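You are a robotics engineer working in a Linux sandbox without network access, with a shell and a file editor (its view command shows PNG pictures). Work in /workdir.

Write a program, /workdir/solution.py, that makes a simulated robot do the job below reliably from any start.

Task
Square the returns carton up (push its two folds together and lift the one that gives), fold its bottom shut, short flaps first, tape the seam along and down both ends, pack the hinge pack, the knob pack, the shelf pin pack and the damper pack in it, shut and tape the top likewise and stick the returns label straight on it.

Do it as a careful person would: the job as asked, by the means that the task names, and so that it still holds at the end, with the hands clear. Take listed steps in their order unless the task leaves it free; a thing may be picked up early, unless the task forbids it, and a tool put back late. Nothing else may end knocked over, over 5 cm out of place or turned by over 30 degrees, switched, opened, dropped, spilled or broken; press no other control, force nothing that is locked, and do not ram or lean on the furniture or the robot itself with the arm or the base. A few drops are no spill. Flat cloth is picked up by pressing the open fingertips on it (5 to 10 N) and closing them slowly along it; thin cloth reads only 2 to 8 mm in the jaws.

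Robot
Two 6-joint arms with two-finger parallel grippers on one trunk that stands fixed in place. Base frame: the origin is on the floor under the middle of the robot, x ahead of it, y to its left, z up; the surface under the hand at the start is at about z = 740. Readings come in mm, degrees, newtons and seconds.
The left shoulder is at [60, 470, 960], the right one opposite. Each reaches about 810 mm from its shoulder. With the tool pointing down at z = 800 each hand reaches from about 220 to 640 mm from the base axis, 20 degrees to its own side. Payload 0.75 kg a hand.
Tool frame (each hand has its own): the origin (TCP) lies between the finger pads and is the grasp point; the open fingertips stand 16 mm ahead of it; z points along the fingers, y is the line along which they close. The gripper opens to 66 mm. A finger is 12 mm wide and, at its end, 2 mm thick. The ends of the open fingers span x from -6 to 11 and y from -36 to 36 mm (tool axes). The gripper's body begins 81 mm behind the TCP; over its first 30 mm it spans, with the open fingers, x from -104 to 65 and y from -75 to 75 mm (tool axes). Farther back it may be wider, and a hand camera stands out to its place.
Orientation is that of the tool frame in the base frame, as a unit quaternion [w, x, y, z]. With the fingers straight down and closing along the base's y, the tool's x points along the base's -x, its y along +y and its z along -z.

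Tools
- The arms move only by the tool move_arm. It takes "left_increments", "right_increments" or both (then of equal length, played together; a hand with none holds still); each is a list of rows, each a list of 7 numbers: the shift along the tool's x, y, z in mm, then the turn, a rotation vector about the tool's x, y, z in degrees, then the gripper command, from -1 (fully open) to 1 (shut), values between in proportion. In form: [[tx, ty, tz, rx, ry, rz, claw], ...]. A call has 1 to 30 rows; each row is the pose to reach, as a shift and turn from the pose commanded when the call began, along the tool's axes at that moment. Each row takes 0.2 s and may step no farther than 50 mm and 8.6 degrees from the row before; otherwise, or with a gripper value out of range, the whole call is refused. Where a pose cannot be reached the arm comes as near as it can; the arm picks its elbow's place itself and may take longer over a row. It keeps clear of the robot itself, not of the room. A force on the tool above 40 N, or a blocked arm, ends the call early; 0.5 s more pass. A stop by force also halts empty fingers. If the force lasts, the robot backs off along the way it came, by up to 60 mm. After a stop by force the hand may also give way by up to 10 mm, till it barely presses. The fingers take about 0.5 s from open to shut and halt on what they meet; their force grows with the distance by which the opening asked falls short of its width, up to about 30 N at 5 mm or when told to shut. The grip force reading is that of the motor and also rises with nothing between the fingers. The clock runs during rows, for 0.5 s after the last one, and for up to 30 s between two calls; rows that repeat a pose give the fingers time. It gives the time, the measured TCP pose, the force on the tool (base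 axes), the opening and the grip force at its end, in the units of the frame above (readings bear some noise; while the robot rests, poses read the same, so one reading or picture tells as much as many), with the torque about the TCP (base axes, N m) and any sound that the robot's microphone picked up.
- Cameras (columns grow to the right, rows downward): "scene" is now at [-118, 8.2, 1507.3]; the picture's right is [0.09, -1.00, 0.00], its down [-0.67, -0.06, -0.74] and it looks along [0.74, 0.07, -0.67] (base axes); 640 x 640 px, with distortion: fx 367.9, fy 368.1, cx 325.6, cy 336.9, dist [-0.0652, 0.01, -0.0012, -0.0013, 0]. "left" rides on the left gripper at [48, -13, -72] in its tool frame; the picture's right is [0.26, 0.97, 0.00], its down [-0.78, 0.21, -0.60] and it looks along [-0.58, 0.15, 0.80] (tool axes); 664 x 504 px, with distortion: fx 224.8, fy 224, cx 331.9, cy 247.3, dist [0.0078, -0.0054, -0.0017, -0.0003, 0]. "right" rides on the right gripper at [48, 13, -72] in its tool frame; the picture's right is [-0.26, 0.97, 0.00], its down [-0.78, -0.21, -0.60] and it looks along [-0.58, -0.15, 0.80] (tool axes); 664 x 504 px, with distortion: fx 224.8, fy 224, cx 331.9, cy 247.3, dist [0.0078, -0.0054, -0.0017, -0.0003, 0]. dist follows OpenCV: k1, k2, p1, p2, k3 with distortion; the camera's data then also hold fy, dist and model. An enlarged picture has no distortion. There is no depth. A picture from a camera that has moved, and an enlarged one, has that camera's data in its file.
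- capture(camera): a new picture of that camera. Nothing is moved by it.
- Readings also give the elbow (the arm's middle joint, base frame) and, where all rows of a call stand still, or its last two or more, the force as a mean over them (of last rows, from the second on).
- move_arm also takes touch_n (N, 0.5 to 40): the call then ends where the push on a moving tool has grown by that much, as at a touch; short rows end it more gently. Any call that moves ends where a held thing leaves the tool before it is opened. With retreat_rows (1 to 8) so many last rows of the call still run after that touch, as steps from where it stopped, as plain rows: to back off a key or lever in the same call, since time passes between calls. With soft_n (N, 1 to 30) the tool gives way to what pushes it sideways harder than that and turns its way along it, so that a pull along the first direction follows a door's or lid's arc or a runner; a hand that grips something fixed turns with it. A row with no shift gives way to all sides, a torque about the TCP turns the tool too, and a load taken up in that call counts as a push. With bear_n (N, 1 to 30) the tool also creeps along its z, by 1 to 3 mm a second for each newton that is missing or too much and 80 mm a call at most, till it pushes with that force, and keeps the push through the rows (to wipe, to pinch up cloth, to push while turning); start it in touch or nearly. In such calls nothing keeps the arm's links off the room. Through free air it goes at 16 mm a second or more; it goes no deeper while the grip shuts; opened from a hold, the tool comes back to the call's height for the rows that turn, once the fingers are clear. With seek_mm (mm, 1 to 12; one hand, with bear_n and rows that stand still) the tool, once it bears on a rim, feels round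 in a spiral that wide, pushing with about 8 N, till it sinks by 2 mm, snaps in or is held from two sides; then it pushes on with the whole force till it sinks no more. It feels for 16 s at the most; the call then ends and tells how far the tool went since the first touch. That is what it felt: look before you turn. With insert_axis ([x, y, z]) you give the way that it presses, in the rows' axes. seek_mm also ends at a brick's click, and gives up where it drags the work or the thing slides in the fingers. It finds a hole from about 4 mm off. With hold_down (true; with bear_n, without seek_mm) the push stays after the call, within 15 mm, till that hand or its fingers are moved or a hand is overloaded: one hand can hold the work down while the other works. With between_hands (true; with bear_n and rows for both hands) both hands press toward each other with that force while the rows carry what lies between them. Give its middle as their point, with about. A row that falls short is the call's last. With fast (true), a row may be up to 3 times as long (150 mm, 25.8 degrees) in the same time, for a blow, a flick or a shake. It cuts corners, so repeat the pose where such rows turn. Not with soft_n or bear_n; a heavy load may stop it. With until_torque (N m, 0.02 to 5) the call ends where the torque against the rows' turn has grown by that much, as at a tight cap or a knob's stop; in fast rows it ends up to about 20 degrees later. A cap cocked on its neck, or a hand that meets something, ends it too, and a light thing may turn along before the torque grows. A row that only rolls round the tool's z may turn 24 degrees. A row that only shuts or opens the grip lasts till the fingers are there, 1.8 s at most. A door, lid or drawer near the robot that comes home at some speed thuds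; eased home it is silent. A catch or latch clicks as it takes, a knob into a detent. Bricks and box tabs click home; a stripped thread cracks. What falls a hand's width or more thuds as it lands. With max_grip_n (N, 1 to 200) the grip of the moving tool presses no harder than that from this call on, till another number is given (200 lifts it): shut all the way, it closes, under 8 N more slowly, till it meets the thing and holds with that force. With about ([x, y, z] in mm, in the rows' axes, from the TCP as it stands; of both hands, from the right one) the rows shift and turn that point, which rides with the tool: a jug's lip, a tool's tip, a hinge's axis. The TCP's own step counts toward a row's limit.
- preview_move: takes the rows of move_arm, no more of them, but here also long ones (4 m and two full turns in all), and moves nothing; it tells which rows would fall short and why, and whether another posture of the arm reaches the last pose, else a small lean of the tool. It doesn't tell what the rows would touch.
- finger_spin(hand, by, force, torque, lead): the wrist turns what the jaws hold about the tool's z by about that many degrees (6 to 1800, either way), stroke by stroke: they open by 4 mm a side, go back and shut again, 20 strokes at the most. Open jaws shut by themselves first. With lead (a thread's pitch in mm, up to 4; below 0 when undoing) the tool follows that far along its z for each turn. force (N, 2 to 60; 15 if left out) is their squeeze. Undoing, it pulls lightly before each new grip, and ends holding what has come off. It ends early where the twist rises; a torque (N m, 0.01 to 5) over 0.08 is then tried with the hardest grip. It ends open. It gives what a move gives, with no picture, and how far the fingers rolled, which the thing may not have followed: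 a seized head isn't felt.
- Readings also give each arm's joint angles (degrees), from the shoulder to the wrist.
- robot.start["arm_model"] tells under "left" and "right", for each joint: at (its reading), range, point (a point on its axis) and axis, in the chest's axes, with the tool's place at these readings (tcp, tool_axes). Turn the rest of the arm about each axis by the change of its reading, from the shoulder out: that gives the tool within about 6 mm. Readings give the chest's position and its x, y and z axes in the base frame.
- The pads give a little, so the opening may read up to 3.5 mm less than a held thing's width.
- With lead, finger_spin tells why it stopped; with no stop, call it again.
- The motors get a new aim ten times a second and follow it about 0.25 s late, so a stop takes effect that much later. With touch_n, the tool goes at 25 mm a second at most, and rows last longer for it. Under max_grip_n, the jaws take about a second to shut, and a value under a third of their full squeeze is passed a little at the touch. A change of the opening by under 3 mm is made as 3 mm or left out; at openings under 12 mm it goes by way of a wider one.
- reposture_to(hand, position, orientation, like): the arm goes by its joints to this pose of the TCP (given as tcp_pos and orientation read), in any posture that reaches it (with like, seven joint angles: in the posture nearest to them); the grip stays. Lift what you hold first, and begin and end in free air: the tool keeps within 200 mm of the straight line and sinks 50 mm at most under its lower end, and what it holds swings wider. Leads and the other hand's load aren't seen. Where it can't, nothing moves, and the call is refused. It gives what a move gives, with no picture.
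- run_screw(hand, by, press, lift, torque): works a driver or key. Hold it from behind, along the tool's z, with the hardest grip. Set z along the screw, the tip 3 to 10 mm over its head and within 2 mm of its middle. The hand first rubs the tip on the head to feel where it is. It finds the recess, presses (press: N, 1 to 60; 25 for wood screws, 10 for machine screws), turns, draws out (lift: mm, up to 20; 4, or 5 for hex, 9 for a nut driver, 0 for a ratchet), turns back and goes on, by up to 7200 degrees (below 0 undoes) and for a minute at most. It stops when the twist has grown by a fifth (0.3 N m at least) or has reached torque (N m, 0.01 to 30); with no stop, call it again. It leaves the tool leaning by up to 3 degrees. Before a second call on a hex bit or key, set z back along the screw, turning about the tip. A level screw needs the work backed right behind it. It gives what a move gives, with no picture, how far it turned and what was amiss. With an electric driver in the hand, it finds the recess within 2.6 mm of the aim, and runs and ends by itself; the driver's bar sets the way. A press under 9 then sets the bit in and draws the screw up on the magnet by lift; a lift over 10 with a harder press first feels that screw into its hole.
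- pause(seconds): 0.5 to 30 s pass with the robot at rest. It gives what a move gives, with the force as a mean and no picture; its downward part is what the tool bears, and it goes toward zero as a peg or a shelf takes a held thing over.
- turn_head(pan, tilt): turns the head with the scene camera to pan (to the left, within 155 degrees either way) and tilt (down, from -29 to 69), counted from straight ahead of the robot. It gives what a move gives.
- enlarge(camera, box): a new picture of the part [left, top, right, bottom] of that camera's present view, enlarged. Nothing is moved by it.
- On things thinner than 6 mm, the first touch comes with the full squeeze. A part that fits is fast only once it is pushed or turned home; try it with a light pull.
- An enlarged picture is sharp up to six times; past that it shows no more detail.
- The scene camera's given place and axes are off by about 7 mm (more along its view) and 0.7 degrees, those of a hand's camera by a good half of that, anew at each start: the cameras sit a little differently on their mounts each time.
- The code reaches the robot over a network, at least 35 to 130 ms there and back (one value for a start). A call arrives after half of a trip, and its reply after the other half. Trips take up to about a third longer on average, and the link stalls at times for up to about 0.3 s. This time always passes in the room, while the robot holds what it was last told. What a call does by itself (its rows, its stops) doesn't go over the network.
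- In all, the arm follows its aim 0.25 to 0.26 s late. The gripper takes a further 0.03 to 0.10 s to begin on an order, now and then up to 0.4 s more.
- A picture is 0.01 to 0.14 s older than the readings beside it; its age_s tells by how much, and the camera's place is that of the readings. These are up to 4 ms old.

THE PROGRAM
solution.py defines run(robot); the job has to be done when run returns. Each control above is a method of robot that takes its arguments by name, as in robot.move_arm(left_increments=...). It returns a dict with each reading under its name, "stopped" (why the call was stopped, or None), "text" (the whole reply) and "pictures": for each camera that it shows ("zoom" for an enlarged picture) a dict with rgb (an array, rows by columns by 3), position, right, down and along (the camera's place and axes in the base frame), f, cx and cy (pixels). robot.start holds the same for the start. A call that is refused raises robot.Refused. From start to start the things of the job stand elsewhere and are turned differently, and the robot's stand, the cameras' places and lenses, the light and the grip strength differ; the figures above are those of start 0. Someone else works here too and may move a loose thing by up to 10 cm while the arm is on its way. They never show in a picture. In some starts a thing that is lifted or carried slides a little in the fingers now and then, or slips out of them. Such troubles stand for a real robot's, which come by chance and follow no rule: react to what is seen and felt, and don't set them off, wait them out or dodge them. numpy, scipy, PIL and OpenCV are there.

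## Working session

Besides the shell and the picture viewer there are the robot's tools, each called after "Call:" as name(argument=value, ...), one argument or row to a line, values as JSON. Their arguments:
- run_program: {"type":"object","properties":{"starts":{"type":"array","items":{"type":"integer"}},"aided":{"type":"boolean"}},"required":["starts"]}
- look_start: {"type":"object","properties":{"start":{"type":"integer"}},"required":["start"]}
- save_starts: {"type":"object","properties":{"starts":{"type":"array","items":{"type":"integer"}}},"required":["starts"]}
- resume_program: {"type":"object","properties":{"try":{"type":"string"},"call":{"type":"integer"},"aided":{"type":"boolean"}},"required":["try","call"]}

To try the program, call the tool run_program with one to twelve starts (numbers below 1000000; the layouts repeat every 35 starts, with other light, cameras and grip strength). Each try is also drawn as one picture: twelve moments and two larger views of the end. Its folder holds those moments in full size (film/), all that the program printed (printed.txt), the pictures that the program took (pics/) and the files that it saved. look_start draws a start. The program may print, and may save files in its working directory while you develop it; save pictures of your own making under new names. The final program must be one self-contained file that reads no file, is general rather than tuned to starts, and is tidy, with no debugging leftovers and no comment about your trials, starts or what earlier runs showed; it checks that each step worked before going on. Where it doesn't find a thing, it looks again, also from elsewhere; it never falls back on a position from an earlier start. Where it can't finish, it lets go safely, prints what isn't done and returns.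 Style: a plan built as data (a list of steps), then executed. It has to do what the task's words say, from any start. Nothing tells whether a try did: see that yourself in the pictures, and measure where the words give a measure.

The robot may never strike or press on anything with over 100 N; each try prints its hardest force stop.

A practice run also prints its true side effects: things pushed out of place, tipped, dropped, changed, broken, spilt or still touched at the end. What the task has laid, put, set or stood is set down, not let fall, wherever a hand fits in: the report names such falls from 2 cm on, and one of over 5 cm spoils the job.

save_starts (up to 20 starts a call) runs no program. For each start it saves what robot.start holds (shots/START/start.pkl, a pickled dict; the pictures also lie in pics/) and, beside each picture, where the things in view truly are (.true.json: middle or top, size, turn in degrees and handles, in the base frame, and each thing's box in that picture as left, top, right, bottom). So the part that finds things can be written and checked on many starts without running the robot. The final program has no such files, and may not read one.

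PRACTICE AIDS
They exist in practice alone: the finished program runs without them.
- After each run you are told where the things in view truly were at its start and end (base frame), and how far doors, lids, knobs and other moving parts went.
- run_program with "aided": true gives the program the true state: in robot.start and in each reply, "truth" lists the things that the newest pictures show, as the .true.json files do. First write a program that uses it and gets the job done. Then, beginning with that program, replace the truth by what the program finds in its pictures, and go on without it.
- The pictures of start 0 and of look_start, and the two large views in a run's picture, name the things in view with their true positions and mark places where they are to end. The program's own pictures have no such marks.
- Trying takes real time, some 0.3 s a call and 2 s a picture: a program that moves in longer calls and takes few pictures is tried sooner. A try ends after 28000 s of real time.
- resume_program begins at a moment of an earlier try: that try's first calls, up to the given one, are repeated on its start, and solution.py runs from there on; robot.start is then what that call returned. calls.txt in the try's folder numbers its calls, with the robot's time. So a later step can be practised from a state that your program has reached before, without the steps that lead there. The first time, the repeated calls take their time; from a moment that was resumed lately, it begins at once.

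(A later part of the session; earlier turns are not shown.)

```bash
cd /workdir && cat prog/70_carton.py
```

```text
# ------------------------------------------------------- erecting the carton

NEAR, FAR = -1, 1  # the carton's long sides
FOLDS = np.array([(0, 0, 0, 0), (0, 50, 0, 50), (0, 86, 42, 86), (42, 86, 42, 86), (52, 89, 52, 89),
                  (90, 90, 90, 90)])  # the angles to which the flaps spring back after each stage of shutting them


def from_end(end, pitch, roll=0):
    """A tool that comes from one end of the carton, pointing down by `pitch`; with no roll its housing is below."""
    up = vec(-end * sin(pitch), 0, cos(pitch))
    return axes((-end * cos(pitch), 0, -sin(pitch)), x=up * cos(roll) - Y * sin(roll))


def see_lying(job):
    return job.see_carton(*(job.carton.but(corner=corner) for corner in (FLAT, 35, 65, 90)))


class Squaring:
    """Where the hands go to square a carton that lies on its front wall."""

    def __init__(self, carton):
        self.carton, self.along = carton, carton.pose.R[:, 0]
        fold = carton.pose.p - self.along * (LENGTH + WIDTH * cos(carton.corner)) / 2
        self.base = Pose((*fold[:2], TABLE), turn(carton.pose.yaw * Z))
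        self.stop = self.base @ placing(TIP, -5 * X, leaning(23))  # the left hand at the fold that stays down

    def lifter(self, corner):
        """The right hand at the fold that gives."""
        return self.base @ placing(TIP, (LENGTH + 8 + WIDTH * cos(corner), 0, WIDTH * sin(corner) - 4), axes(-Z, x=X))

    def backing(self, corner):
        """The left hand at the wall that has come up."""
        tip = self.base @ vec(51.4 * cos(corner) / sin(corner) - 6, 0, 55)
        return placing(TIP, tip, turn(min(self.base.yaw, -85) * Z) @ leaning(60))

    def push(self, corner):
        """The force that bends the four creases."""
        return self.along * min(16, 300 * (LENGTH + WIDTH * cos(corner)) / (LENGTH * WIDTH * sin(corner)))

    def opened(self, corner):
        shift = self.along * WIDTH / 2 * (cos(corner) - cos(self.carton.corner))
        return self.carton.but(pose=self.carton.pose + shift, corner=corner)

    def room(self, job):
        """How far the carton and the hands keep from all else."""
        rig, aside = job.rig, 20 * self.along
        return min(gap_to(others_than(job, "carton"), np.vstack(self.carton.shape)),
                   rig.room_for("left", [self.stop - aside + 45 * Z, self.stop - aside, self.stop + 2 * aside],
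                                ["carton", "table"], 40),
                   rig.room_for("left", [self.backing(62), self.backing(115)], ["carton"], 40),
                   rig.room_for("right", [self.lifter(FLAT) + aside, self.lifter(115)], ["carton", "table"], 50))


def draw_near(job):
    """Slides and turns the flat carton to where both hands have room at its folds; the left hand helps if it can."""
    def touch(pose, along, lean):
        return placing(TIP, (*(pose @ (along * X))[:2], TABLE + 10 + along / 50 + lean / 12), turn(-1.5 * lean * Z) @ leaning(lean))

    middle = Pose(job.spots["turning"] @ (X * WIDTH / 2), LYING)
    places = (middle + (x, y, 0) for x, y in in_order(np.hypot, range(-48, 37, 12), range(-60, 37, 12)))
    goal = max(places, key=lambda place: min(Squaring(job.carton.but(pose=place)).room(job), 25))
    for _ in range(5):
        pose = job.see_carton().pose
        askew = abs(pose.yaw - goal.yaw) > 6
        if not askew and apart(pose, goal) < (50 if Squaring(job.carton).room(job) > 10 else 18):
            return
        lefts = ([touch(place, along, 40) for place in (pose, goal)] for along in (-140, -165, -185))
        left = next((way for way in lefts if job.rig.room_for("left", [way[0] + 50 * Z, *way], ["carton", "table"], 30) > 5), None)
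        if askew and left:
            drag(job.rig, 30, 12, left=left, right=[touch(place, 140, 0) for place in (pose, goal)])
        else:
            drag(job.rig, OPEN, 14, right=[touch(place, 0, 0) + 3 * Z for place in (pose, goal)])
    raise Trouble("the flat carton does not come along")


def square_up(job):
    """Pushes the two folds together, lifts the one that gives, and bends the walls a little past square."""
    rig, carton = job.rig, see_lying(job)
    work = Squaring(carton)
    along, stop, lifter, backing, push, opened = work.along, work.stop, work.lifter, work.backing, work.push, work.opened
    first = min(max(carton.corner, FLAT), 62)
    beside = {"left": stop - 14 * along, "right": lifter(first) + 20 * along}
    for hand, opening in (("left", 40), ("right", 50)):
        rig.travel(hand, beside[hand] + 45 * Z, [beside[hand]], opening=opening)
    if apart(job.see_carton().pose, carton.pose) > 12:
        raise Trouble("the carton has been moved")
    rig.move(speed=100, left=beside["left"] + 6 * Z, right=beside["right"] + 4 * Z)
    stop += (feel_level(rig, "left", beside["left"]) + 1) * Z
    level = feel_level(rig, "right", beside["right"] - 2 * Z) * Z if first < 5 else 0 * Z
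    rig.move(speed=60, left=[stop - 14 * along, stop], right=[beside["right"] + level, lifter(first) + level])
    for corners, speed, dwell in (([first], 50, 2), ([4, 7, 12], 15, 0), ([18, 22, 26, 30, 35, 42, 50, 62], 50, 0)):
        corners = [max(corner, first) for corner in corners]
        rig.move(speed=speed, dwell=dwell, left=[Press(stop, .8 * push(corner)) for corner in corners],
                 right=[Press(lifter(corner) + level, -push(corner)) for corner in corners])
    rig.move(speed=80, left=stop - 10 * along + 5 * Z, right=lifter(62))
    if job.see_carton(opened(62), opened(FLAT)).corner < 40:
        raise Trouble("the fold has not come up")
    rig.move(opening=40 if work.base.yaw < -80 else 14, left=[backing(90), backing(62)])
    corners = np.linspace(62, 112, 7)
    rig.move(speed=70, dwell=12, left=[Press(backing(corner), 1.4 * push(corner)) for corner in corners],
             right=[Press(lifter(corner), -1.4 * push(corner)) for corner in corners])
    corners = np.linspace(112, 90, 4)
    rig.move(speed=70, left=[backing(corner) - 6 * along for corner in corners],
             right=[lifter(corner) + 3 * along for corner in corners])
    if abs(job.see_carton(opened(90)).corner - 90) > 15:
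        raise Trouble("the carton has not come square")


def swing_over(job, hands, poses, force):
    """Lifts the carton between the hands, takes it through the poses and sets it down on the bench."""
    rig = job.rig
    end = Pose((*job.spots["bench"].p[:2], poses[-1].p[2]), poses[-1].R)
    lifted = [pose + 15 * Z for pose in poses + [end + (poses[-1].p - end.p) * Y, end]]  # round the label feeder

    def clamp(pose, side):
        return Press(hands(pose, side), -side * force * pose.R[:, 0])

    both(rig, lambda side: [hands(poses[0], side), clamp(poses[0], side)], speed=60, dwell=2)
    both(rig, lambda side: [clamp(pose, side) for pose in lifted], speed=110)
    both(rig, lambda side: clamp(end, side), speed=40)
    both(rig, lambda side: hands(end, side), speed=40)
    both(rig, lambda side: hands(end, side) + 55 * side * end.R[:, 0], speed=90)


def stand_up(job):
    """Clamps the squared carton by its end walls and stands it on its top flaps."""
    if not job.carton.lying:
        return
    if apart(job.rig.right.target, Squaring(job.carton).lifter(90)) > 60:
        square_up(job)
    rig, start, spot = job.rig, job.carton.pose, job.spots["turning"]

    def hands(pose, end):
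        return pose @ placing(TIP, (end * END, 34, 20), from_end(end, 0))

    poses = []
    for tilt in range(0, 91, 10):
        slid = start.slid(np.r_[(spot.p - start.p)[:2], spot.yaw - start.yaw] * min(tilt / 60, 1))
        height = TABLE + SIDE * cos(tilt) + (HEIGHT / 2 + FLAP) * sin(tilt)
        poses.append(Pose((*slid.p[:2], height), slid.R @ turn(-tilt * X)))
    rig.grip(right=0)
    rig.move(left=rig.left.target - 30 * start.R[:, 0] + 60 * Z)
    rig.travel("left", hands(start, -1) - 30 * start.R[:, 0], [hands(pose, -1) for pose in poses], opening=OPEN)
    rig.move(left=hands(start, -1) - 6 * start.R[:, 0],
             right=[start @ placing(TIP, (END + 2, 68, 12), axes((-1, -1, 0), x=Z)), hands(start, 1) + 34 * Z])
    rig.move(speed=40, opening=OPEN, right=hands(start, 1))
    swing_over(job, hands, poses, 9)
    job.see_carton(Carton(job.spots["bench"], 82), hands=HANDS)


def turn_over(job):
    """Turns the carton upright: the left hand is the pivot, the right one rolls it."""
    rig, carton = job.rig, job.see_carton()
    start = carton.pose

    def hands(pose, end):
        R = pose.R @ from_end(1, 16 * pose.R[2, 2]) if end > 0 else start.R @ from_end(-1, 20, 180)
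        return placing(TIP, pose @ vec(end * (END + 1), 0, -18), R)

    poses = [Pose((*start.p[:2], TABLE + SIDE * sin(tilt) + max((HEIGHT / 2 + FLAP) * cos(tilt), -TOP * cos(tilt))),
                  start.R @ turn(tilt * X)) for tilt in range(0, 181, 10)]
    rig.grip(left=0, right=OPEN)
    take_stations(job, lambda end: [hands(start, end) + 40 * end * start.R[:, 0]] + [hands(pose, end) for pose in poses])
    swing_over(job, hands, poses, 10)
    job.see_carton(Carton(job.spots["bench"], 180 - carton.corner, lower=90), hands=HANDS)


def shove(job, spot):
    """Slides the carton to a spot, with the open fingers on two opposite corners."""
    rig = job.rig

    def at_corner(pose, end, gap=0, force=0):
        out = end * vec(cos(25), -sin(25), 0)
        tip = end * vec(END - OPEN / 2 * sin(25), OPEN / 2 * cos(25) - SIDE, 0) + 33 * Z + (gap + 2) * out
        return Press(pose @ placing(TIP, tip, turn(-25 * Z) @ from_end(end, pitches[end], 180)),
                     -force * end * pose.R @ vec(cos(35), -sin(35), 0))

    def way(end):
        return [at_corner(start, end, 40), *(at_corner(pose, end) for pose in poses), at_corner(goal.pose, end, 50)]

    def room(hand, pitch):
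        pitches[ENDS[hand]] = pitch
        return min(rig.room_for(hand, way(ENDS[hand]), ["carton", *job.packed], OPEN), 20)

    job.see_carton()
    for _ in range(3):
        start, goal, pitches = job.carton.pose, job.carton.but(pose=job.spots[spot]), {}
        poses = [start.toward(goal.pose, k / 6) for k in range(7)]
        for hand, end in ENDS.items():
            pitches[end] = max((25, 15, 35, 45, 55), key=lambda pitch: room(hand, pitch))
        rig.grip(left=OPEN, right=OPEN)
        take_stations(job, way)
        force = 6 if job.packed else 3
        both(rig, lambda end: at_corner(start, end, 0, force), speed=60)
        both(rig, lambda end: [at_corner(pose, end, 0, force) for pose in poses], speed=100)
        both(rig, lambda end: at_corner(goal.pose, end, 50), speed=80)
        if apart(job.see_carton(goal, hands=HANDS).pose, goal.pose) < 25:
            return
    raise Trouble("the carton does not slide to where it should")


# --------------------------------------------------------------------- flaps

def on_flap(pose, out, fold, R, reach, gap, force):
    """Fingertips, with the rotation R, on the flap at the side `out` of the carton, when it is folded so far."""
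    hinge = out * (LENGTH / 2, WIDTH / 2, 0) + Z * (HEIGHT / 2 - CARD * abs(out[0]))
    normal = out * cos(fold) + Z * sin(fold)
    tip = hinge + reach * (Z * cos(fold) - out * sin(fold)) + (CARD + gap) * normal
    return Press(pose @ placing(TIP, tip, R), -force * pose.R @ normal)


def on_long_flap(pose, end, fold, force=0, gap=0):
    """The shut fingers of the hand from that end, on the middle of its long flap."""
    R = turn(8 * (end > 0) * Z) @ from_end(end, 42, 180)
    return on_flap(pose @ Pose(6 * end * X), -end * Y, fold, R, 62, gap + 2.4, force)


def spread_long_flaps(job):
    """Bends both long flaps out a little: one that leans in bars the way of the short ones."""
    def inside(end, fold):
        return on_long_flap(job.carton.pose, end, fold, gap=-8)

    job.rig.grip(left=0, right=0)
    take_stations(job, lambda end: [inside(end, 25) + 70 * Z, inside(end, -22)])
    both(job.rig, lambda end: [inside(end, fold) for fold in (25, 0, -22)], speed=70, dwell=4)
    both(job.rig, lambda end: [inside(end, 0), inside(end, 20), inside(end, 25) + 70 * Z], speed=70)
    job.see_carton()


def fold_short_flaps(job):
    """Pushes both short flaps in, half way first and then flat."""
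    rig = job.rig

    def pushing(end, fold, force=0, gap=0):
        return on_flap(job.carton.pose, end * X, fold, from_end(end, min(fold, 72)), 48, gap, force)

    def push(folds, force, **options):
        both(rig, lambda end: [pushing(end, fold, force) for fold in folds], **options)
        if norm(rig.left.pose.p - rig.right.pose.p) > norm(rig.left.target.p - rig.right.target.p) + 25:
            raise Trouble("the short flaps do not give")

    start = job.see_carton().pose
    if job.again:
        spread_long_flaps(job)
    rig.grip(left=OPEN, right=OPEN)
    take_stations(job, lambda end: [pushing(end, 0, gap=35), pushing(end, 45), pushing(end, 95)])
    both(rig, lambda end: [pushing(end, 0), pushing(end, 5, 4)], speed=50, dwell=2)
    push((15, 25), 7, speed=70)
    push((35, 45, 55, 65), 7, speed=70)
    both(rig, lambda end: [pushing(end, 45), pushing(end, 15)])
    if abs((start.inverse @ job.see_carton(job.carton.but(upper=vec(0, 30, 0, 30))).pose).p[0]) > 28:
        raise Trouble("one short flap does not give")
    both(rig, lambda end: pushing(end, 35), speed=80)
    push((50, 65, 80, 95), 5, speed=80, dwell=4)
    both(rig, lambda end: [pushing(end, fold) for fold in (80, 60, 40)] + [pushing(end, 30, gap=70)], speed=110)
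    job.see_carton(job.carton.but(upper=FOLDS[1]), hands=HANDS)


def crease_long_flap(job, side):
    """Each hand holds its short flap down with one finger and rolls the other finger over the long flap."""
    rig, pose = job.rig, job.carton.pose

    def fork(end, along, height, roll=0, force=0, opening=OPEN):
        R = from_end(end, 31, roll * side)
        finger = TIP - end * side * Y * (opening / 2 + 1)
        return Press(pose @ placing(finger, (end * along, side * 33, HEIGHT / 2 + height), R), -force * Z, finger)

    def way_in(end):
        return [fork(end, 175, 45), fork(end, 135, 45), fork(end, 102, 30)]

    def rolled(end, rolls, opening=OPEN):
        return [fork(end, 92, -roll / 40, roll, 12, opening) for roll in rolls]

    if job.again and job.carton.upper[1 + side] > 33:
        return
    rig.grip(10, left=OPEN, right=OPEN)
    take_stations(job, lambda end: way_in(end) + rolled(end, (0, 45, 90)))
    both(rig, way_in, speed=100)
    both(rig, lambda end: [fork(end, 95, 12, force=3), *rolled(end, [0])], speed=50)
    both(rig, lambda end: rolled(end, range(15, 91, 15)), speed=80)
    both(rig, lambda end: rolled(end, [90], 30), speed=12, opening=30)
    rig.call("pause", seconds=6)
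    both(rig, lambda end: rolled(end, [90]), speed=15, opening=OPEN)
    both(rig, lambda end: rolled(end, (75, 60)) + [fork(end, 92, 0, 60), fork(end, 135, 12, 60), fork(end, 175, 35, 60)],
         speed=80)
    if job.see_carton(job.carton.but(upper=FOLDS[2 + (side == NEAR)]), job.carton, hands=HANDS).upper[1 + side] < 22:
        raise Trouble("the long flap still stands up")


def press_long_flaps(job):
    """Presses both long flaps shut, so that they stay low enough for one hand to hold."""
    rig, pose = job.rig, job.carton.pose
    pressing = partial(on_long_flap, pose)
    rig.grip(left=0, right=0)
    take_stations(job, lambda end: [pressing(end, 42, gap=15) + 50 * Z + 40 * end * pose.R[:, 0], pressing(end, 90)])
    both(rig, lambda end: [pressing(end, 42, gap=25)])
    both(rig, lambda end: [pressing(end, 42, 1.5)] + [pressing(end, fold, 3.5) for fold in range(50, 91, 8)], speed=60)
    rig.call("pause", seconds=5)
    height = max((pose.inverse @ arm.pose @ TIP)[2] for arm in rig.arms.values())
    both(rig, lambda end: [pressing(end, fold) for fold in (75, 60, 45)]
         + [pressing(end, 40) + 40 * Z, pressing(end, 40) + 40 * Z + 130 * end * pose.R[:, 0]], speed=110)
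    job.see_carton(job.carton.but(upper=FOLDS[4]), hands=HANDS)
    if height > TOP + 14:
        raise Trouble("the long flaps do not go flat")
```

```bash
cd /workdir && cat prog/80_tape.py prog/90_plan.py; cat build.py; cat lab.py
```

```text
# ---------------------------------------------------------------------- tape

GRIP_POINT = vec(3, 0, 4)  # where the gun's handle lies between the pads


def gun_hold(lean):
    """The tool's pose in the gun's frame, leaning back along the handle."""
    return placing(GRIP_POINT, (-182, HANDLE_AT[1], -8), leaning(lean) @ turn(180 * Z))


def take_gun(job):
    """Lifts the gun by its handle, lets it settle in the fingers and sees how it then lies there."""
    rig, home = job.rig, job.find("tape gun")
    hold = max(map(gun_hold, (28, 36, 44, 20)), key=lambda hold: np.isfinite(
        rig.room_for("right", [home @ hold + 120 * Z, home @ hold])))
    rig.travel("right", home @ hold + 80 * Z, [home @ hold], opening=44)
    above = rig.right.target
    if apart(job.find("tape gun", rig.look("right")), home) > 30 or apart(rig.right.target, above) > 1:
        raise Trouble("the tape gun has been moved")
    grasp, job.gun_home = job.places["tape gun"] @ hold, job.gun_home or job.places["tape gun"]
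    rig.move(speed=80, dwell=1, right=[grasp + 60 * Z, grasp])
    rig.grip(right=0)
    if abs(rig.width("right") - HANDLE[1]) > 6:
        raise Trouble("the right hand has missed the tape gun's handle")
    job.note_held("right", "tape gun", hold)
    rig.move(speed=80, dwell=3, right=grasp + 120 * Z)
    rig.grip(15, right=0)
    rig.call("pause", seconds=1)
    rig.grip(right=0)
    see_gun_in_hand(job)


def see_gun_in_hand(job):
    rig, hold = job.rig, gun_hold(48)
    views = [rig.look(at=rig.right.pose @ hold.inverse @ ROLL_AT, span=450), rig.look("right")]

    def sights(change):
        gun = rig.right.pose @ hold.nudged(change).inverse
        return [(view, moved(gun, shape), colour) for view in views
                for shape, colour in ((GUN_SHAPE, "warm"), (GUN_REDS, "red"))]

    change, edges, _ = fit_outlines(sights, (6, 1, 5, 1.5, 12, 4), (40, 24, 12, 6, 3))
    if edges < 50:
        raise Trouble("the tape gun does not lie in the hand as it should")
    job.note_held("right", "tape gun", hold.nudged(change))


def put_gun_back(job):
    rig, home = job.rig, job.gun_home
    pose = home @ (gun_hold(35) - 8 * X)  # the gun slides forward as it lies down
    rig.travel("right", pose + 110 * Z, [pose])
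    rig.move(speed=60, right=[pose + 45 * Z, pose])
    job.note_empty("right")
    rig.move(right=pose)
    rig.grip(right=44)
    job.note("tape gun", home)
    rig.move(right=pose + 90 * Z)


def roller(job, x, z, tilt, force=0 * X, y=0, pry=0):
    """The right hand with the gun's roller at a place on the carton.

    The long handle pries the jaws open and so turns in them; the hand makes up for it by the angle `pry`.
    """
    pose, hold = job.carton.pose, job.held["right"][1]
    tool = pose @ Pose((x, y, z), axes(-Y, x=cos(tilt) * X - sin(tilt) * Z)) @ hold
    way = np.sign(np.cross(hold.inverse.p, force @ pose.R.T @ tool.R)[2])
    return Press(tool @ Pose(R=turn(way * pry * Z)), pose.R @ force, hold.inverse.p)


def stroke(job, places, force, y=0, pressing=False):
    """Rolls tape on through places (x, z, tilt), and once more if it is not heard to come off the roll.

    Gives the angle by which the gun has pried.
    """
    rig, clear, pry = job.rig, np.r_[-12 * unit(force)[::2], 0], 0
    silent = set(range(1, len(places)))
    for again in range(3):
        if again:
            rig.move(speed=70, right=[roller(job, *places[-1]), roller(job, *places[-1] + clear)])
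        if again or not pressing:
            rig.move(speed=70, right=roller(job, *places[0] + clear))
            see_gun_in_hand(job)
            width = rig.width("right")
            rig.move(speed=40, right=[roller(job, *places[0] + clear, y=y), roller(job, *places[0], y=y)])
            rig.move(speed=40, right=roller(job, *places[0], force, y))
            pry = 9.5 * np.sqrt(np.clip(rig.width("right") - width - .25, 0, 2)) + 2 * again * bool(force[0])
        for k in range(1, len(places)):
            if force[2]:
                nose = job.held["right"][1].inverse.p
                places[:, 1] += .6 * np.clip((rig.right.pose @ nose - rig.right.target @ nose)[2], -8, 8)
            rig.heard = ""
            rig.move(speed=40, right=roller(job, *places[k], force, y, pry))
            silent -= {k} if "rip" in rig.heard else set()
        if not silent:
            break
    return pry


def run_gun(job):
    """Rolls the tape up the far end, along the seam and down the near end, while the left hand holds the flaps."""
    rig, pose = job.rig, job.carton.pose
    end, top, tail = END + ROLLER, TOP + ROLLER, 7 if job.packed else -2
    on_seam = pose @ placing(TIP, (-76, 0, TOP), leaning(38))
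    beside = pose @ placing(TIP, (-40, 60, TOP), axes((.5, -.87, -1.05), x=Z))
    rig.travel("left", on_seam + 75 * Z, [on_seam], opening=OPEN)
    job.check_carton()
    rig.move(speed=60, dwell=1, left=Press(on_seam, -16 * Z))
    if (pose.inverse @ rig.left.pose @ TIP)[2] > TOP + 10:
        raise Trouble("the flaps do not go flat")
    job.note_carton(job.carton.but(upper=90))

    rig.travel("right", roller(job, end + 35, 30, 98), [roller(job, 0, top, 75), roller(job, -end, 0, 38)])
    rig.move(left=Press(on_seam, pose.R @ (2, 0, -20)))
    stroke(job, vec((end, tail, 110), (end, 42, 106)), -7 * X, -3)
    rig.move(speed=60, right=[roller(job, end + 6, 44, 104), roller(job, end + 6, top + 12, 94)],
             left=Press(on_seam, -18 * Z))
    stroke(job, np.linspace((114, top, 80), (34, top, 78), 3), -9 * Z, 3)

    rig.move(speed=80, left=[on_seam, on_seam + pose.R @ (-20, 0, 50)])
    rig.travel("left", beside + 50 * Z, [beside], opening=0)
    rig.move(speed=60, left=[beside, Press(beside, -18 * Z)])
    level = (pose.inverse @ rig.right.target @ job.held["right"][1].inverse).p[2]
    stroke(job, np.linspace((34, level, 78), (-116, level, 66), 4), -9 * Z, 3, pressing=True)
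    rig.move(speed=60, right=[roller(job, -116, level + 8, 62), roller(job, -end - 12, level + 8, 40)],
             left=Press(beside, pose.R @ (-2, 0, -18)))
    pry = stroke(job, vec((-end, 33, 24), (-end, tail, 27)), 7 * X, 2)

    rig.heard = ""
    for tilt in (40, 46, 51, 56, 61):  # tips the blade into the tape
        if "snap" not in rig.heard:
            rig.move(speed=50, right=roller(job, -END - max(ROLLER, 29 * sin(tilt - 24.4)), tail, tilt, 6 * X, 2, pry))
    rig.move(speed=50, right=roller(job, -end - 10, tail, 50), left=Press(beside, -18 * Z))
    rig.move(speed=80, right=[roller(job, -end - 45, 10, 56), roller(job, -end - 45, 60, 60, y=-170)])
    rig.move(left=[beside, beside + pose.R @ (0, 40, 60)])


def bare_part(job):
    """The part of the seam or of its ends that the tape doesn't cover, if any."""
    rig, pose = job.rig, job.see_carton().pose
    seam = [(x, y, TOP) for x in range(-114, 115, 6) for y in (-7, 7)]
    tails = {end: [(end * END, y, z) for z in range(22, 48, 5) for y in (-7, 7)] for end in ENDS.values()}
    near = rig.last_view
    rig.travel("right", pose @ Pose((190, -30, 60), axes((-.2, .3, -1), x=X)), opening=44)
    parts = (("seam", near, seam), ("near end", near, tails[-1]), ("far end", rig.look("right"), tails[1]))
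    return next((part for part, view, points in parts if view.shows("tape", pose @ points).mean() < .85), None)


def tape(job):
    if not job.again or bare_part(job):
        take_gun(job)
        job.see_carton()
        run_gun(job)
        put_gun_back(job)
        part = bare_part(job)
        if part:
            raise Trouble(f"the tape does not cover the {part}")
    if apart(job.find("tape gun") @ Pose(ROLL_AT), job.gun_home @ Pose(ROLL_AT)) > 40:
        take_gun(job)
        put_gun_back(job)


# --------------------------------------------------------------------- label

def dabbing(label, pitch):
    """Open fingertips that press a label down at its far end, in its middle and at its near end."""
    def at(x, height, force):
        return Press(label @ placing(TIP, (x, 0, height), from_end(1, pitch, 180)), -force * Z)

    return [at(40, 40, 0), *(at(x, *step) for x in (40, 0, -40) for step in ((15, 0), (2, 0), (0, 12), (2, 0), (15, 0))),
            at(-40, 50, 0)]


def label_ways(job):
    """The ways to bring the label to the carton: hand, hold, its poses at the feeder, goal, the other hand's poses."""
    rig, source = job.rig, job.places["label"]
    for hand, skew, pitch, side in product(HANDS, (0, 20), (27, 33, 40), (1, -1)):
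        end = ENDS[hand]
        hold = placing((3, 0, 9), -48 * X, turn(skew * end * Z) @ axes((cos(pitch), 0, -sin(pitch)), x=side * end * Y))
        way = [source @ (hold + shift) for shift in ((-35, 0, 15), (-20, 0, 0), (0, 0, 0), (-100, 0, 50))]
        for flap in (NEAR, FAR) if rig.room_for(hand, way, ["label"], 34) > 6 else ():
            goal = job.carton.pose @ Pose((0, 44 * flap, TOP), turn((90 + 90 * end) * Z))
            if rig.room_for(hand, [goal @ (hold + (28, 0, 85)), goal @ hold, goal @ (hold + (-110, 0, 45))], ["carton"], 0) > 6:
                for dabs in (dabbing(goal, pitch) for pitch in (72, 58, 44, 30)):
                    if rig.room_for(other_hand(hand), dabs, ["carton", *PACKS], 44) > 6:
                        yield hand, hold, way, goal, dabs


def make_way_for_label(job):
    """Moves the carton, if need be, so that a hand gets at both the label and the carton's top."""
    def will_do(pose):
        job.note_carton(carton.but(pose=pose))
        way = next(label_ways(job), None)
        job.note_carton(carton)
        return way is not None

    for _ in range(4):
        carton = job.see_carton()
        if will_do(carton.pose):
            return
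        touch = placing(TIP, carton.pose.p + TOP * Z, leaning(0))
        for x, y in in_order(np.hypot, range(-60, 61, 30), range(-200, 41, 40)):
            shift, pose = vec(x, y, 0), carton.pose + (x, y, 0)
            if (gap_to(others_than(job, "carton"), np.vstack(carton.but(pose=pose).shape)) > 30
                    and all(will_do(pose + off) for off in (0 * X, 12 * X, -12 * X, 12 * Y, -12 * Y))):
                drag(job.rig, OPEN, 13, right=(touch, touch + shift))
                job.note_carton(carton.but(pose=pose))
                break
        else:
            shove(job, "bench")
    raise Trouble("no hand can bring the label to the carton")


def see_label(job, near):
    """The label's pose, if it is seen about there; fingers may hide its first half."""
    view = job.rig.look(at=near.p, span=330)
    change, edges, _ = fit_outlines(lambda x: [(view, moved(near.slid(x), LABEL_SHAPE), "white")],
                                    (15, 15, 10), (40, 20, 8, 3))
    pose = near.slid(change)
    white = view.shows("white", pose @ [(x, y, 0) for x in range(10, 51, 10) for y in range(-30, 31, 10)])
    return pose if edges > 25 and white.mean() > .6 else None


def peel_label(job):
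    """Draws the label off its feeder."""
    rig = job.rig
    for hand in HANDS:
        rig.travel(hand, REST)
    source = job.find("label")
    make_way_for_label(job)
    hand, hold, way, *job.label_goal = next(label_ways(job))
    rig.travel(other_hand(hand), REST)
    rig.travel(hand, way[0], way[1:], opening=34)
    if apart(see_label(job, source) or Pose(), source) > 12:
        raise Trouble("the label feeder has been moved")
    rig.move(speed=40, **{hand: way[1:3]})
    rig.grip(**{hand: 0})
    job.note_held(hand, "label", hold)
    rig.move(speed=35, **{hand: way[3]})


def stick_label(job):
    """Lays the label on a long flap, far end first, and has the other hand press it on."""
    rig = job.rig
    if not job.held:
        peel_label(job)
    (hand, (_, hold)), = job.held.items()
    other, (goal, dabs) = other_hand(hand), job.label_goal
    rig.travel(hand, goal @ (hold + (28, 0, 85)), [goal @ hold, goal @ (hold + (-110, 0, 45))])
    rig.move(speed=60, **{hand: goal @ hold + 10 * Z})
    seen = see_label(job, goal + 2 * Z)
    job.note_empty(hand)
    if not seen:
        raise Trouble("the label is not in the fingers")
    hold = seen.inverse @ (goal + 2 * Z) @ hold
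    rig.move(speed=40, **{hand: [goal @ hold + 10 * Z, goal @ hold + 4 * Z]})

    rig.travel(other, dabs[0], dabs[1:], opening=44)
    rig.move(speed=50, **{other: dabs[1:4]})
    rig.grip(**{hand: 10})
    rig.move(speed=30, **{hand: goal @ (hold + (-30, 0, 10))})
    rig.move(**{hand: goal @ (hold + (-110, 0, 45))})
    for part in (dabs[4:9], dabs[9:14], dabs[14:]):
        rig.move(speed=70, dwell=1, **{other: part})
    for hand in (other, hand):
        rig.travel(hand, REST)
    seen = see_label(job, goal)
    carton = job.carton.fitted([rig.look(at=job.carton.pose.p, span=640)])
    if not seen or abs(wrap(seen.yaw - carton.pose.yaw, 180)) > 6:
        raise Trouble("the label does not lie straight on the carton")
# ------------------------------------------------------------------ the plan

def clear_hands(job):
    """Puts down what the hands hold and takes the arms out of the way."""
    rig = job.rig
    for hand, arm in rig.arms.items():
        name, hold = job.held.get(hand, (None, None))
        if name != "label" and rig.width(hand) < 10:
            job.note_empty(hand)
        away = arm.target - 40 * arm.target.R[:, 2] + 25 * Z
        if hand not in job.held and rig.clearance(hand, arm.goal)[0] < 15 and np.isfinite(rig.room_for(hand, [arm.target, away])):
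            rig.move(speed=80, opening=max(arm.opening, min(rig.width(hand) + 14, OPEN)), **{hand: [arm.target, away]})
    for hand, (name, hold) in list(job.held.items()):
        if name == "tape gun":
            put_gun_back(job)
        elif name in PACKS:
            rig.travel(hand, job.places[name] @ hold + 60 * Z)
            set_down(job, hand, job.places[name])
    for hand in HANDS:
        rig.travel(hand, REST)
        rig.relax(hand)


def look_again(job):
    """Finds the things anew, as they may have slipped or been moved; a pack may have fallen into the carton."""
    if not job.spots:
        return
    carton = job.carton
    if carton.lying:
        job.see_carton(carton, carton.but(corner=FLAT), carton.but(corner=50), Carton(job.spots["bench"]))
    else:
        job.see_carton(carton, *(carton.but(upper=folds) for folds in FOLDS))
    is_open = job.carton.lower and len(job.packed) < len(PACKS)
    for name in ["tape gun", *PACKS]:
        if name not in job.packed and not (is_open and name in PACKS and is_in_carton(job, name)):
            job.find(name)


def closing(end):
    return [
        (f"fold the short flaps of the {end} in", fold_short_flaps),
        (f"fold the far long flap of the {end} over them", crease_long_flap, FAR),
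        (f"fold the near long flap of the {end} over them", crease_long_flap, NEAR),
        (f"press the {end} shut", press_long_flaps),
        (f"turn the {end}'s seam toward the tape gun", shove, "taping"),
        (f"tape the {end}", tape),
    ]


PLAN = [  # what is done, the function that does and checks it, and its arguments
    ("look the table over", survey),
    ("make room for the carton", make_room),
    ("draw the flat carton within reach", draw_near),
    ("square the carton up", square_up),
    ("stand it bottom up", stand_up),
    *closing("bottom"),
    ("slide it to where it can be turned over", shove, "turning"),
    ("turn it upright", turn_over),
    *[(f"pack the {name}", pack, name) for name in PACKS],
    *closing("top"),
    ("stick the label on", stick_label),
    ("take the hands away", clear_hands),
]
ATTEMPTS = 6


def carry_out(job, title, action, *arguments):
    """Does one step, anew after trouble; tells whether it worked."""
    for attempt in range(ATTEMPTS):
        job.again = attempt > 0
        try:
            action(job, *arguments)
            return True
        except (Trouble, job.rig.robot.Refused) as trouble:
            print(f"{title}: {trouble}")
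        try:
            clear_hands(job)
            look_again(job)
        except (Trouble, job.rig.robot.Refused) as trouble:
            print(f"letting go: {trouble}")
    return False


def run(robot):
    job = Job(robot)
    for number, step in enumerate(PLAN):
        if not carry_out(job, *step):
            print("Not done:", "; ".join(title for title, *_ in PLAN[number:]))
            return
    print("Done.")
"""build.py            -> final solution
   [U=until] build.py EXP [RUN[:start] MARK] -> development solution"""
import sys,glob,base64,zlib,pickletools,os
src='\n\n'.join(open(f).read() for f in sorted(glob.glob('/workdir/prog/*.py')))
if len(sys.argv)>1:
    state=None
    if len(sys.argv)>2:
        r=sys.argv[2].split(':'); d=glob.glob(f'/workdir/runs/{int(r[0]):03d}_start'+(r[1] if len(r)>1 else '*'))[0]
        raw=open(f'{d}/mark_{sys.argv[3]}.pkl','rb').read(); state=base64.b64encode(zlib.compress(raw))
        print('try',d.split('/')[-1],'call',next(a for o,a,_ in pickletools.genops(raw) if o.name.startswith('BININT')))
    src+=open('/workdir/dev/harness.py').read()+f'\nSTATE={state!r}\nUNTIL={os.environ.get("U",99)}\n'+''.join(open(f'/workdir/dev/{e}.py').read() for e in sys.argv[1].split('+'))
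compile(src,'solution.py','exec')
open(os.environ.get('OUT','/workdir/solution.py'),'w').write(src)
import glob as _g
for _f in sorted(_g.glob('/workdir/prog/*.py'))+['/workdir/dev/harness.py']: exec(compile(open(_f).read(),_f,'exec'))
log=print
def rd(n): return _g.glob(f'/workdir/runs/{n:03d}_*')[0] if isinstance(n,int) else f'/workdir/runs/{n[0]:03d}_start{n[1]}'
def ld(n,name): return pickle.load(open(f'{rd(n)}/{name}.pkl','rb'))
def calls(n):
    out=[]
    with open(rd(n)+'/calls.pkl','rb') as f:
        while True:
            try: out.append(pickle.load(f))
            except EOFError: return out
def ldview(n,name):
    p,pose,arms,T=ld(n,name); v=View(p); v.pose=pose; return v,arms,T
def sheet(ims,cols,w=None,out='/workdir/my/m.png'):
    if w: ims=[cv2.resize(i,(w,int(i.shape[0]*w/i.shape[1])),interpolation=cv2.INTER_AREA) for i in ims]
    W=max(i.shape[1] for i in ims);H=max(i.shape[0] for i in ims)
    M=np.zeros((H*((len(ims)+cols-1)//cols),W*cols,3),np.uint8)
    for k,i in enumerate(ims): M[(k//cols)*H:(k//cols)*H+i.shape[0],(k%cols)*W:(k%cols)*W+i.shape[1]]=i
    Image.fromarray(M).save(out)
def sketch(im,view,shape,col=(0,255,0)):
    for solid in shape:
        cv2.polylines(im,[cv2.convexHull(np.round(np.clip(view.pixels(solid),-5000,5000)*8).astype(np.int32))],True,col,1,cv2.LINE_AA,3)
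    return im
def truth_of(n):
    T={}
    for f in _g.glob(f'/workdir/shots/{n}/pics/*.true.json'):
        d=json.load(open(f)); d=d if isinstance(d,list) else d.get('things',d)
        for t in d: T[t['name']]=t
    return T
def layout_of(n):
    """true poses of the things of layout n (None where the aid doesn't list them)"""
    T=truth_of(n%35); L={}
    P=lambda k,a=0: Pose(T[k]['centre'],turn((T[k]['yaw']+a)*Z))
    b=T['returns carton back wall']; l=T['returns carton left wall']
    e=unit((np.array(b['centre'])-l['centre'])*(1,1,0)); mid=np.array(b['centre'])-85*e
    L['carton']=Pose((mid[0],mid[1],746.6),axes(-np.cross(Z,e),x=e))
    for k in PACKS: L[k]=P(k) if k in T else None
    L['label']=P('returns label',90) if 'returns label' in T else (P('label feeder',90)@Pose((-26,0,38)) if 'label feeder' in T else None)
    L['tape gun']=P('red tape gun')@Pose((141.5,-50,0)) if 'red tape gun' in T else None
    return L
def views_of(n):
    out=[]
    with open(rd(n)+'/views.pkl','rb') as f:
        while True:
            try: k,cam,p,pose,arms,T=pickle.load(f)
            except EOFError: return out
            out.append((k,cam,p,pose,arms,T))
def getview(n,call):
    bal=None
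    for k,cam,p,pose,arms,T in views_of(n):
        if cam=='scene' and bal is None and 'dist' in p: bal=View({**p,'rgb':cv2.imdecode(p['rgb'],1)}).balance
        if k==call:
            v=View({**p,'rgb':cv2.imdecode(p['rgb'],1)},p.get('balance',bal if cam=='scene' else None)); v.pose=pose; v.arms=arms; v.T=T; v.camera=cam; return v
def show(run,a,b,hands=HANDS):
    for n,name,k,r in calls(run):
        if a<=n<=b and 'left_tcp_pos' in r and name not in('capture','enlarge'):
            print(n,name[:4],f"t{r['t']:.1f}",max([len(v) for v in k.values() if isinstance(v,list)]+[0]),*[f"{h[0]}{np.round(r[h+'_tcp_pos']).astype(int)} F{np.round(r[h+'_ft_force']).astype(int)} w{r[h+'_gripper_width']} g{r[h+'_grip_force']}" for h in ([hands] if isinstance(hands,str) else hands)],(r['stopped'] or '')[:70],r.get('heard',''))
def brief(P): return f'({P.p[0]:.0f},{P.p[1]:.0f},{P.yaw:.0f})'
def ints(a): return ','.join(f'{x:.0f}' for x in a)
```

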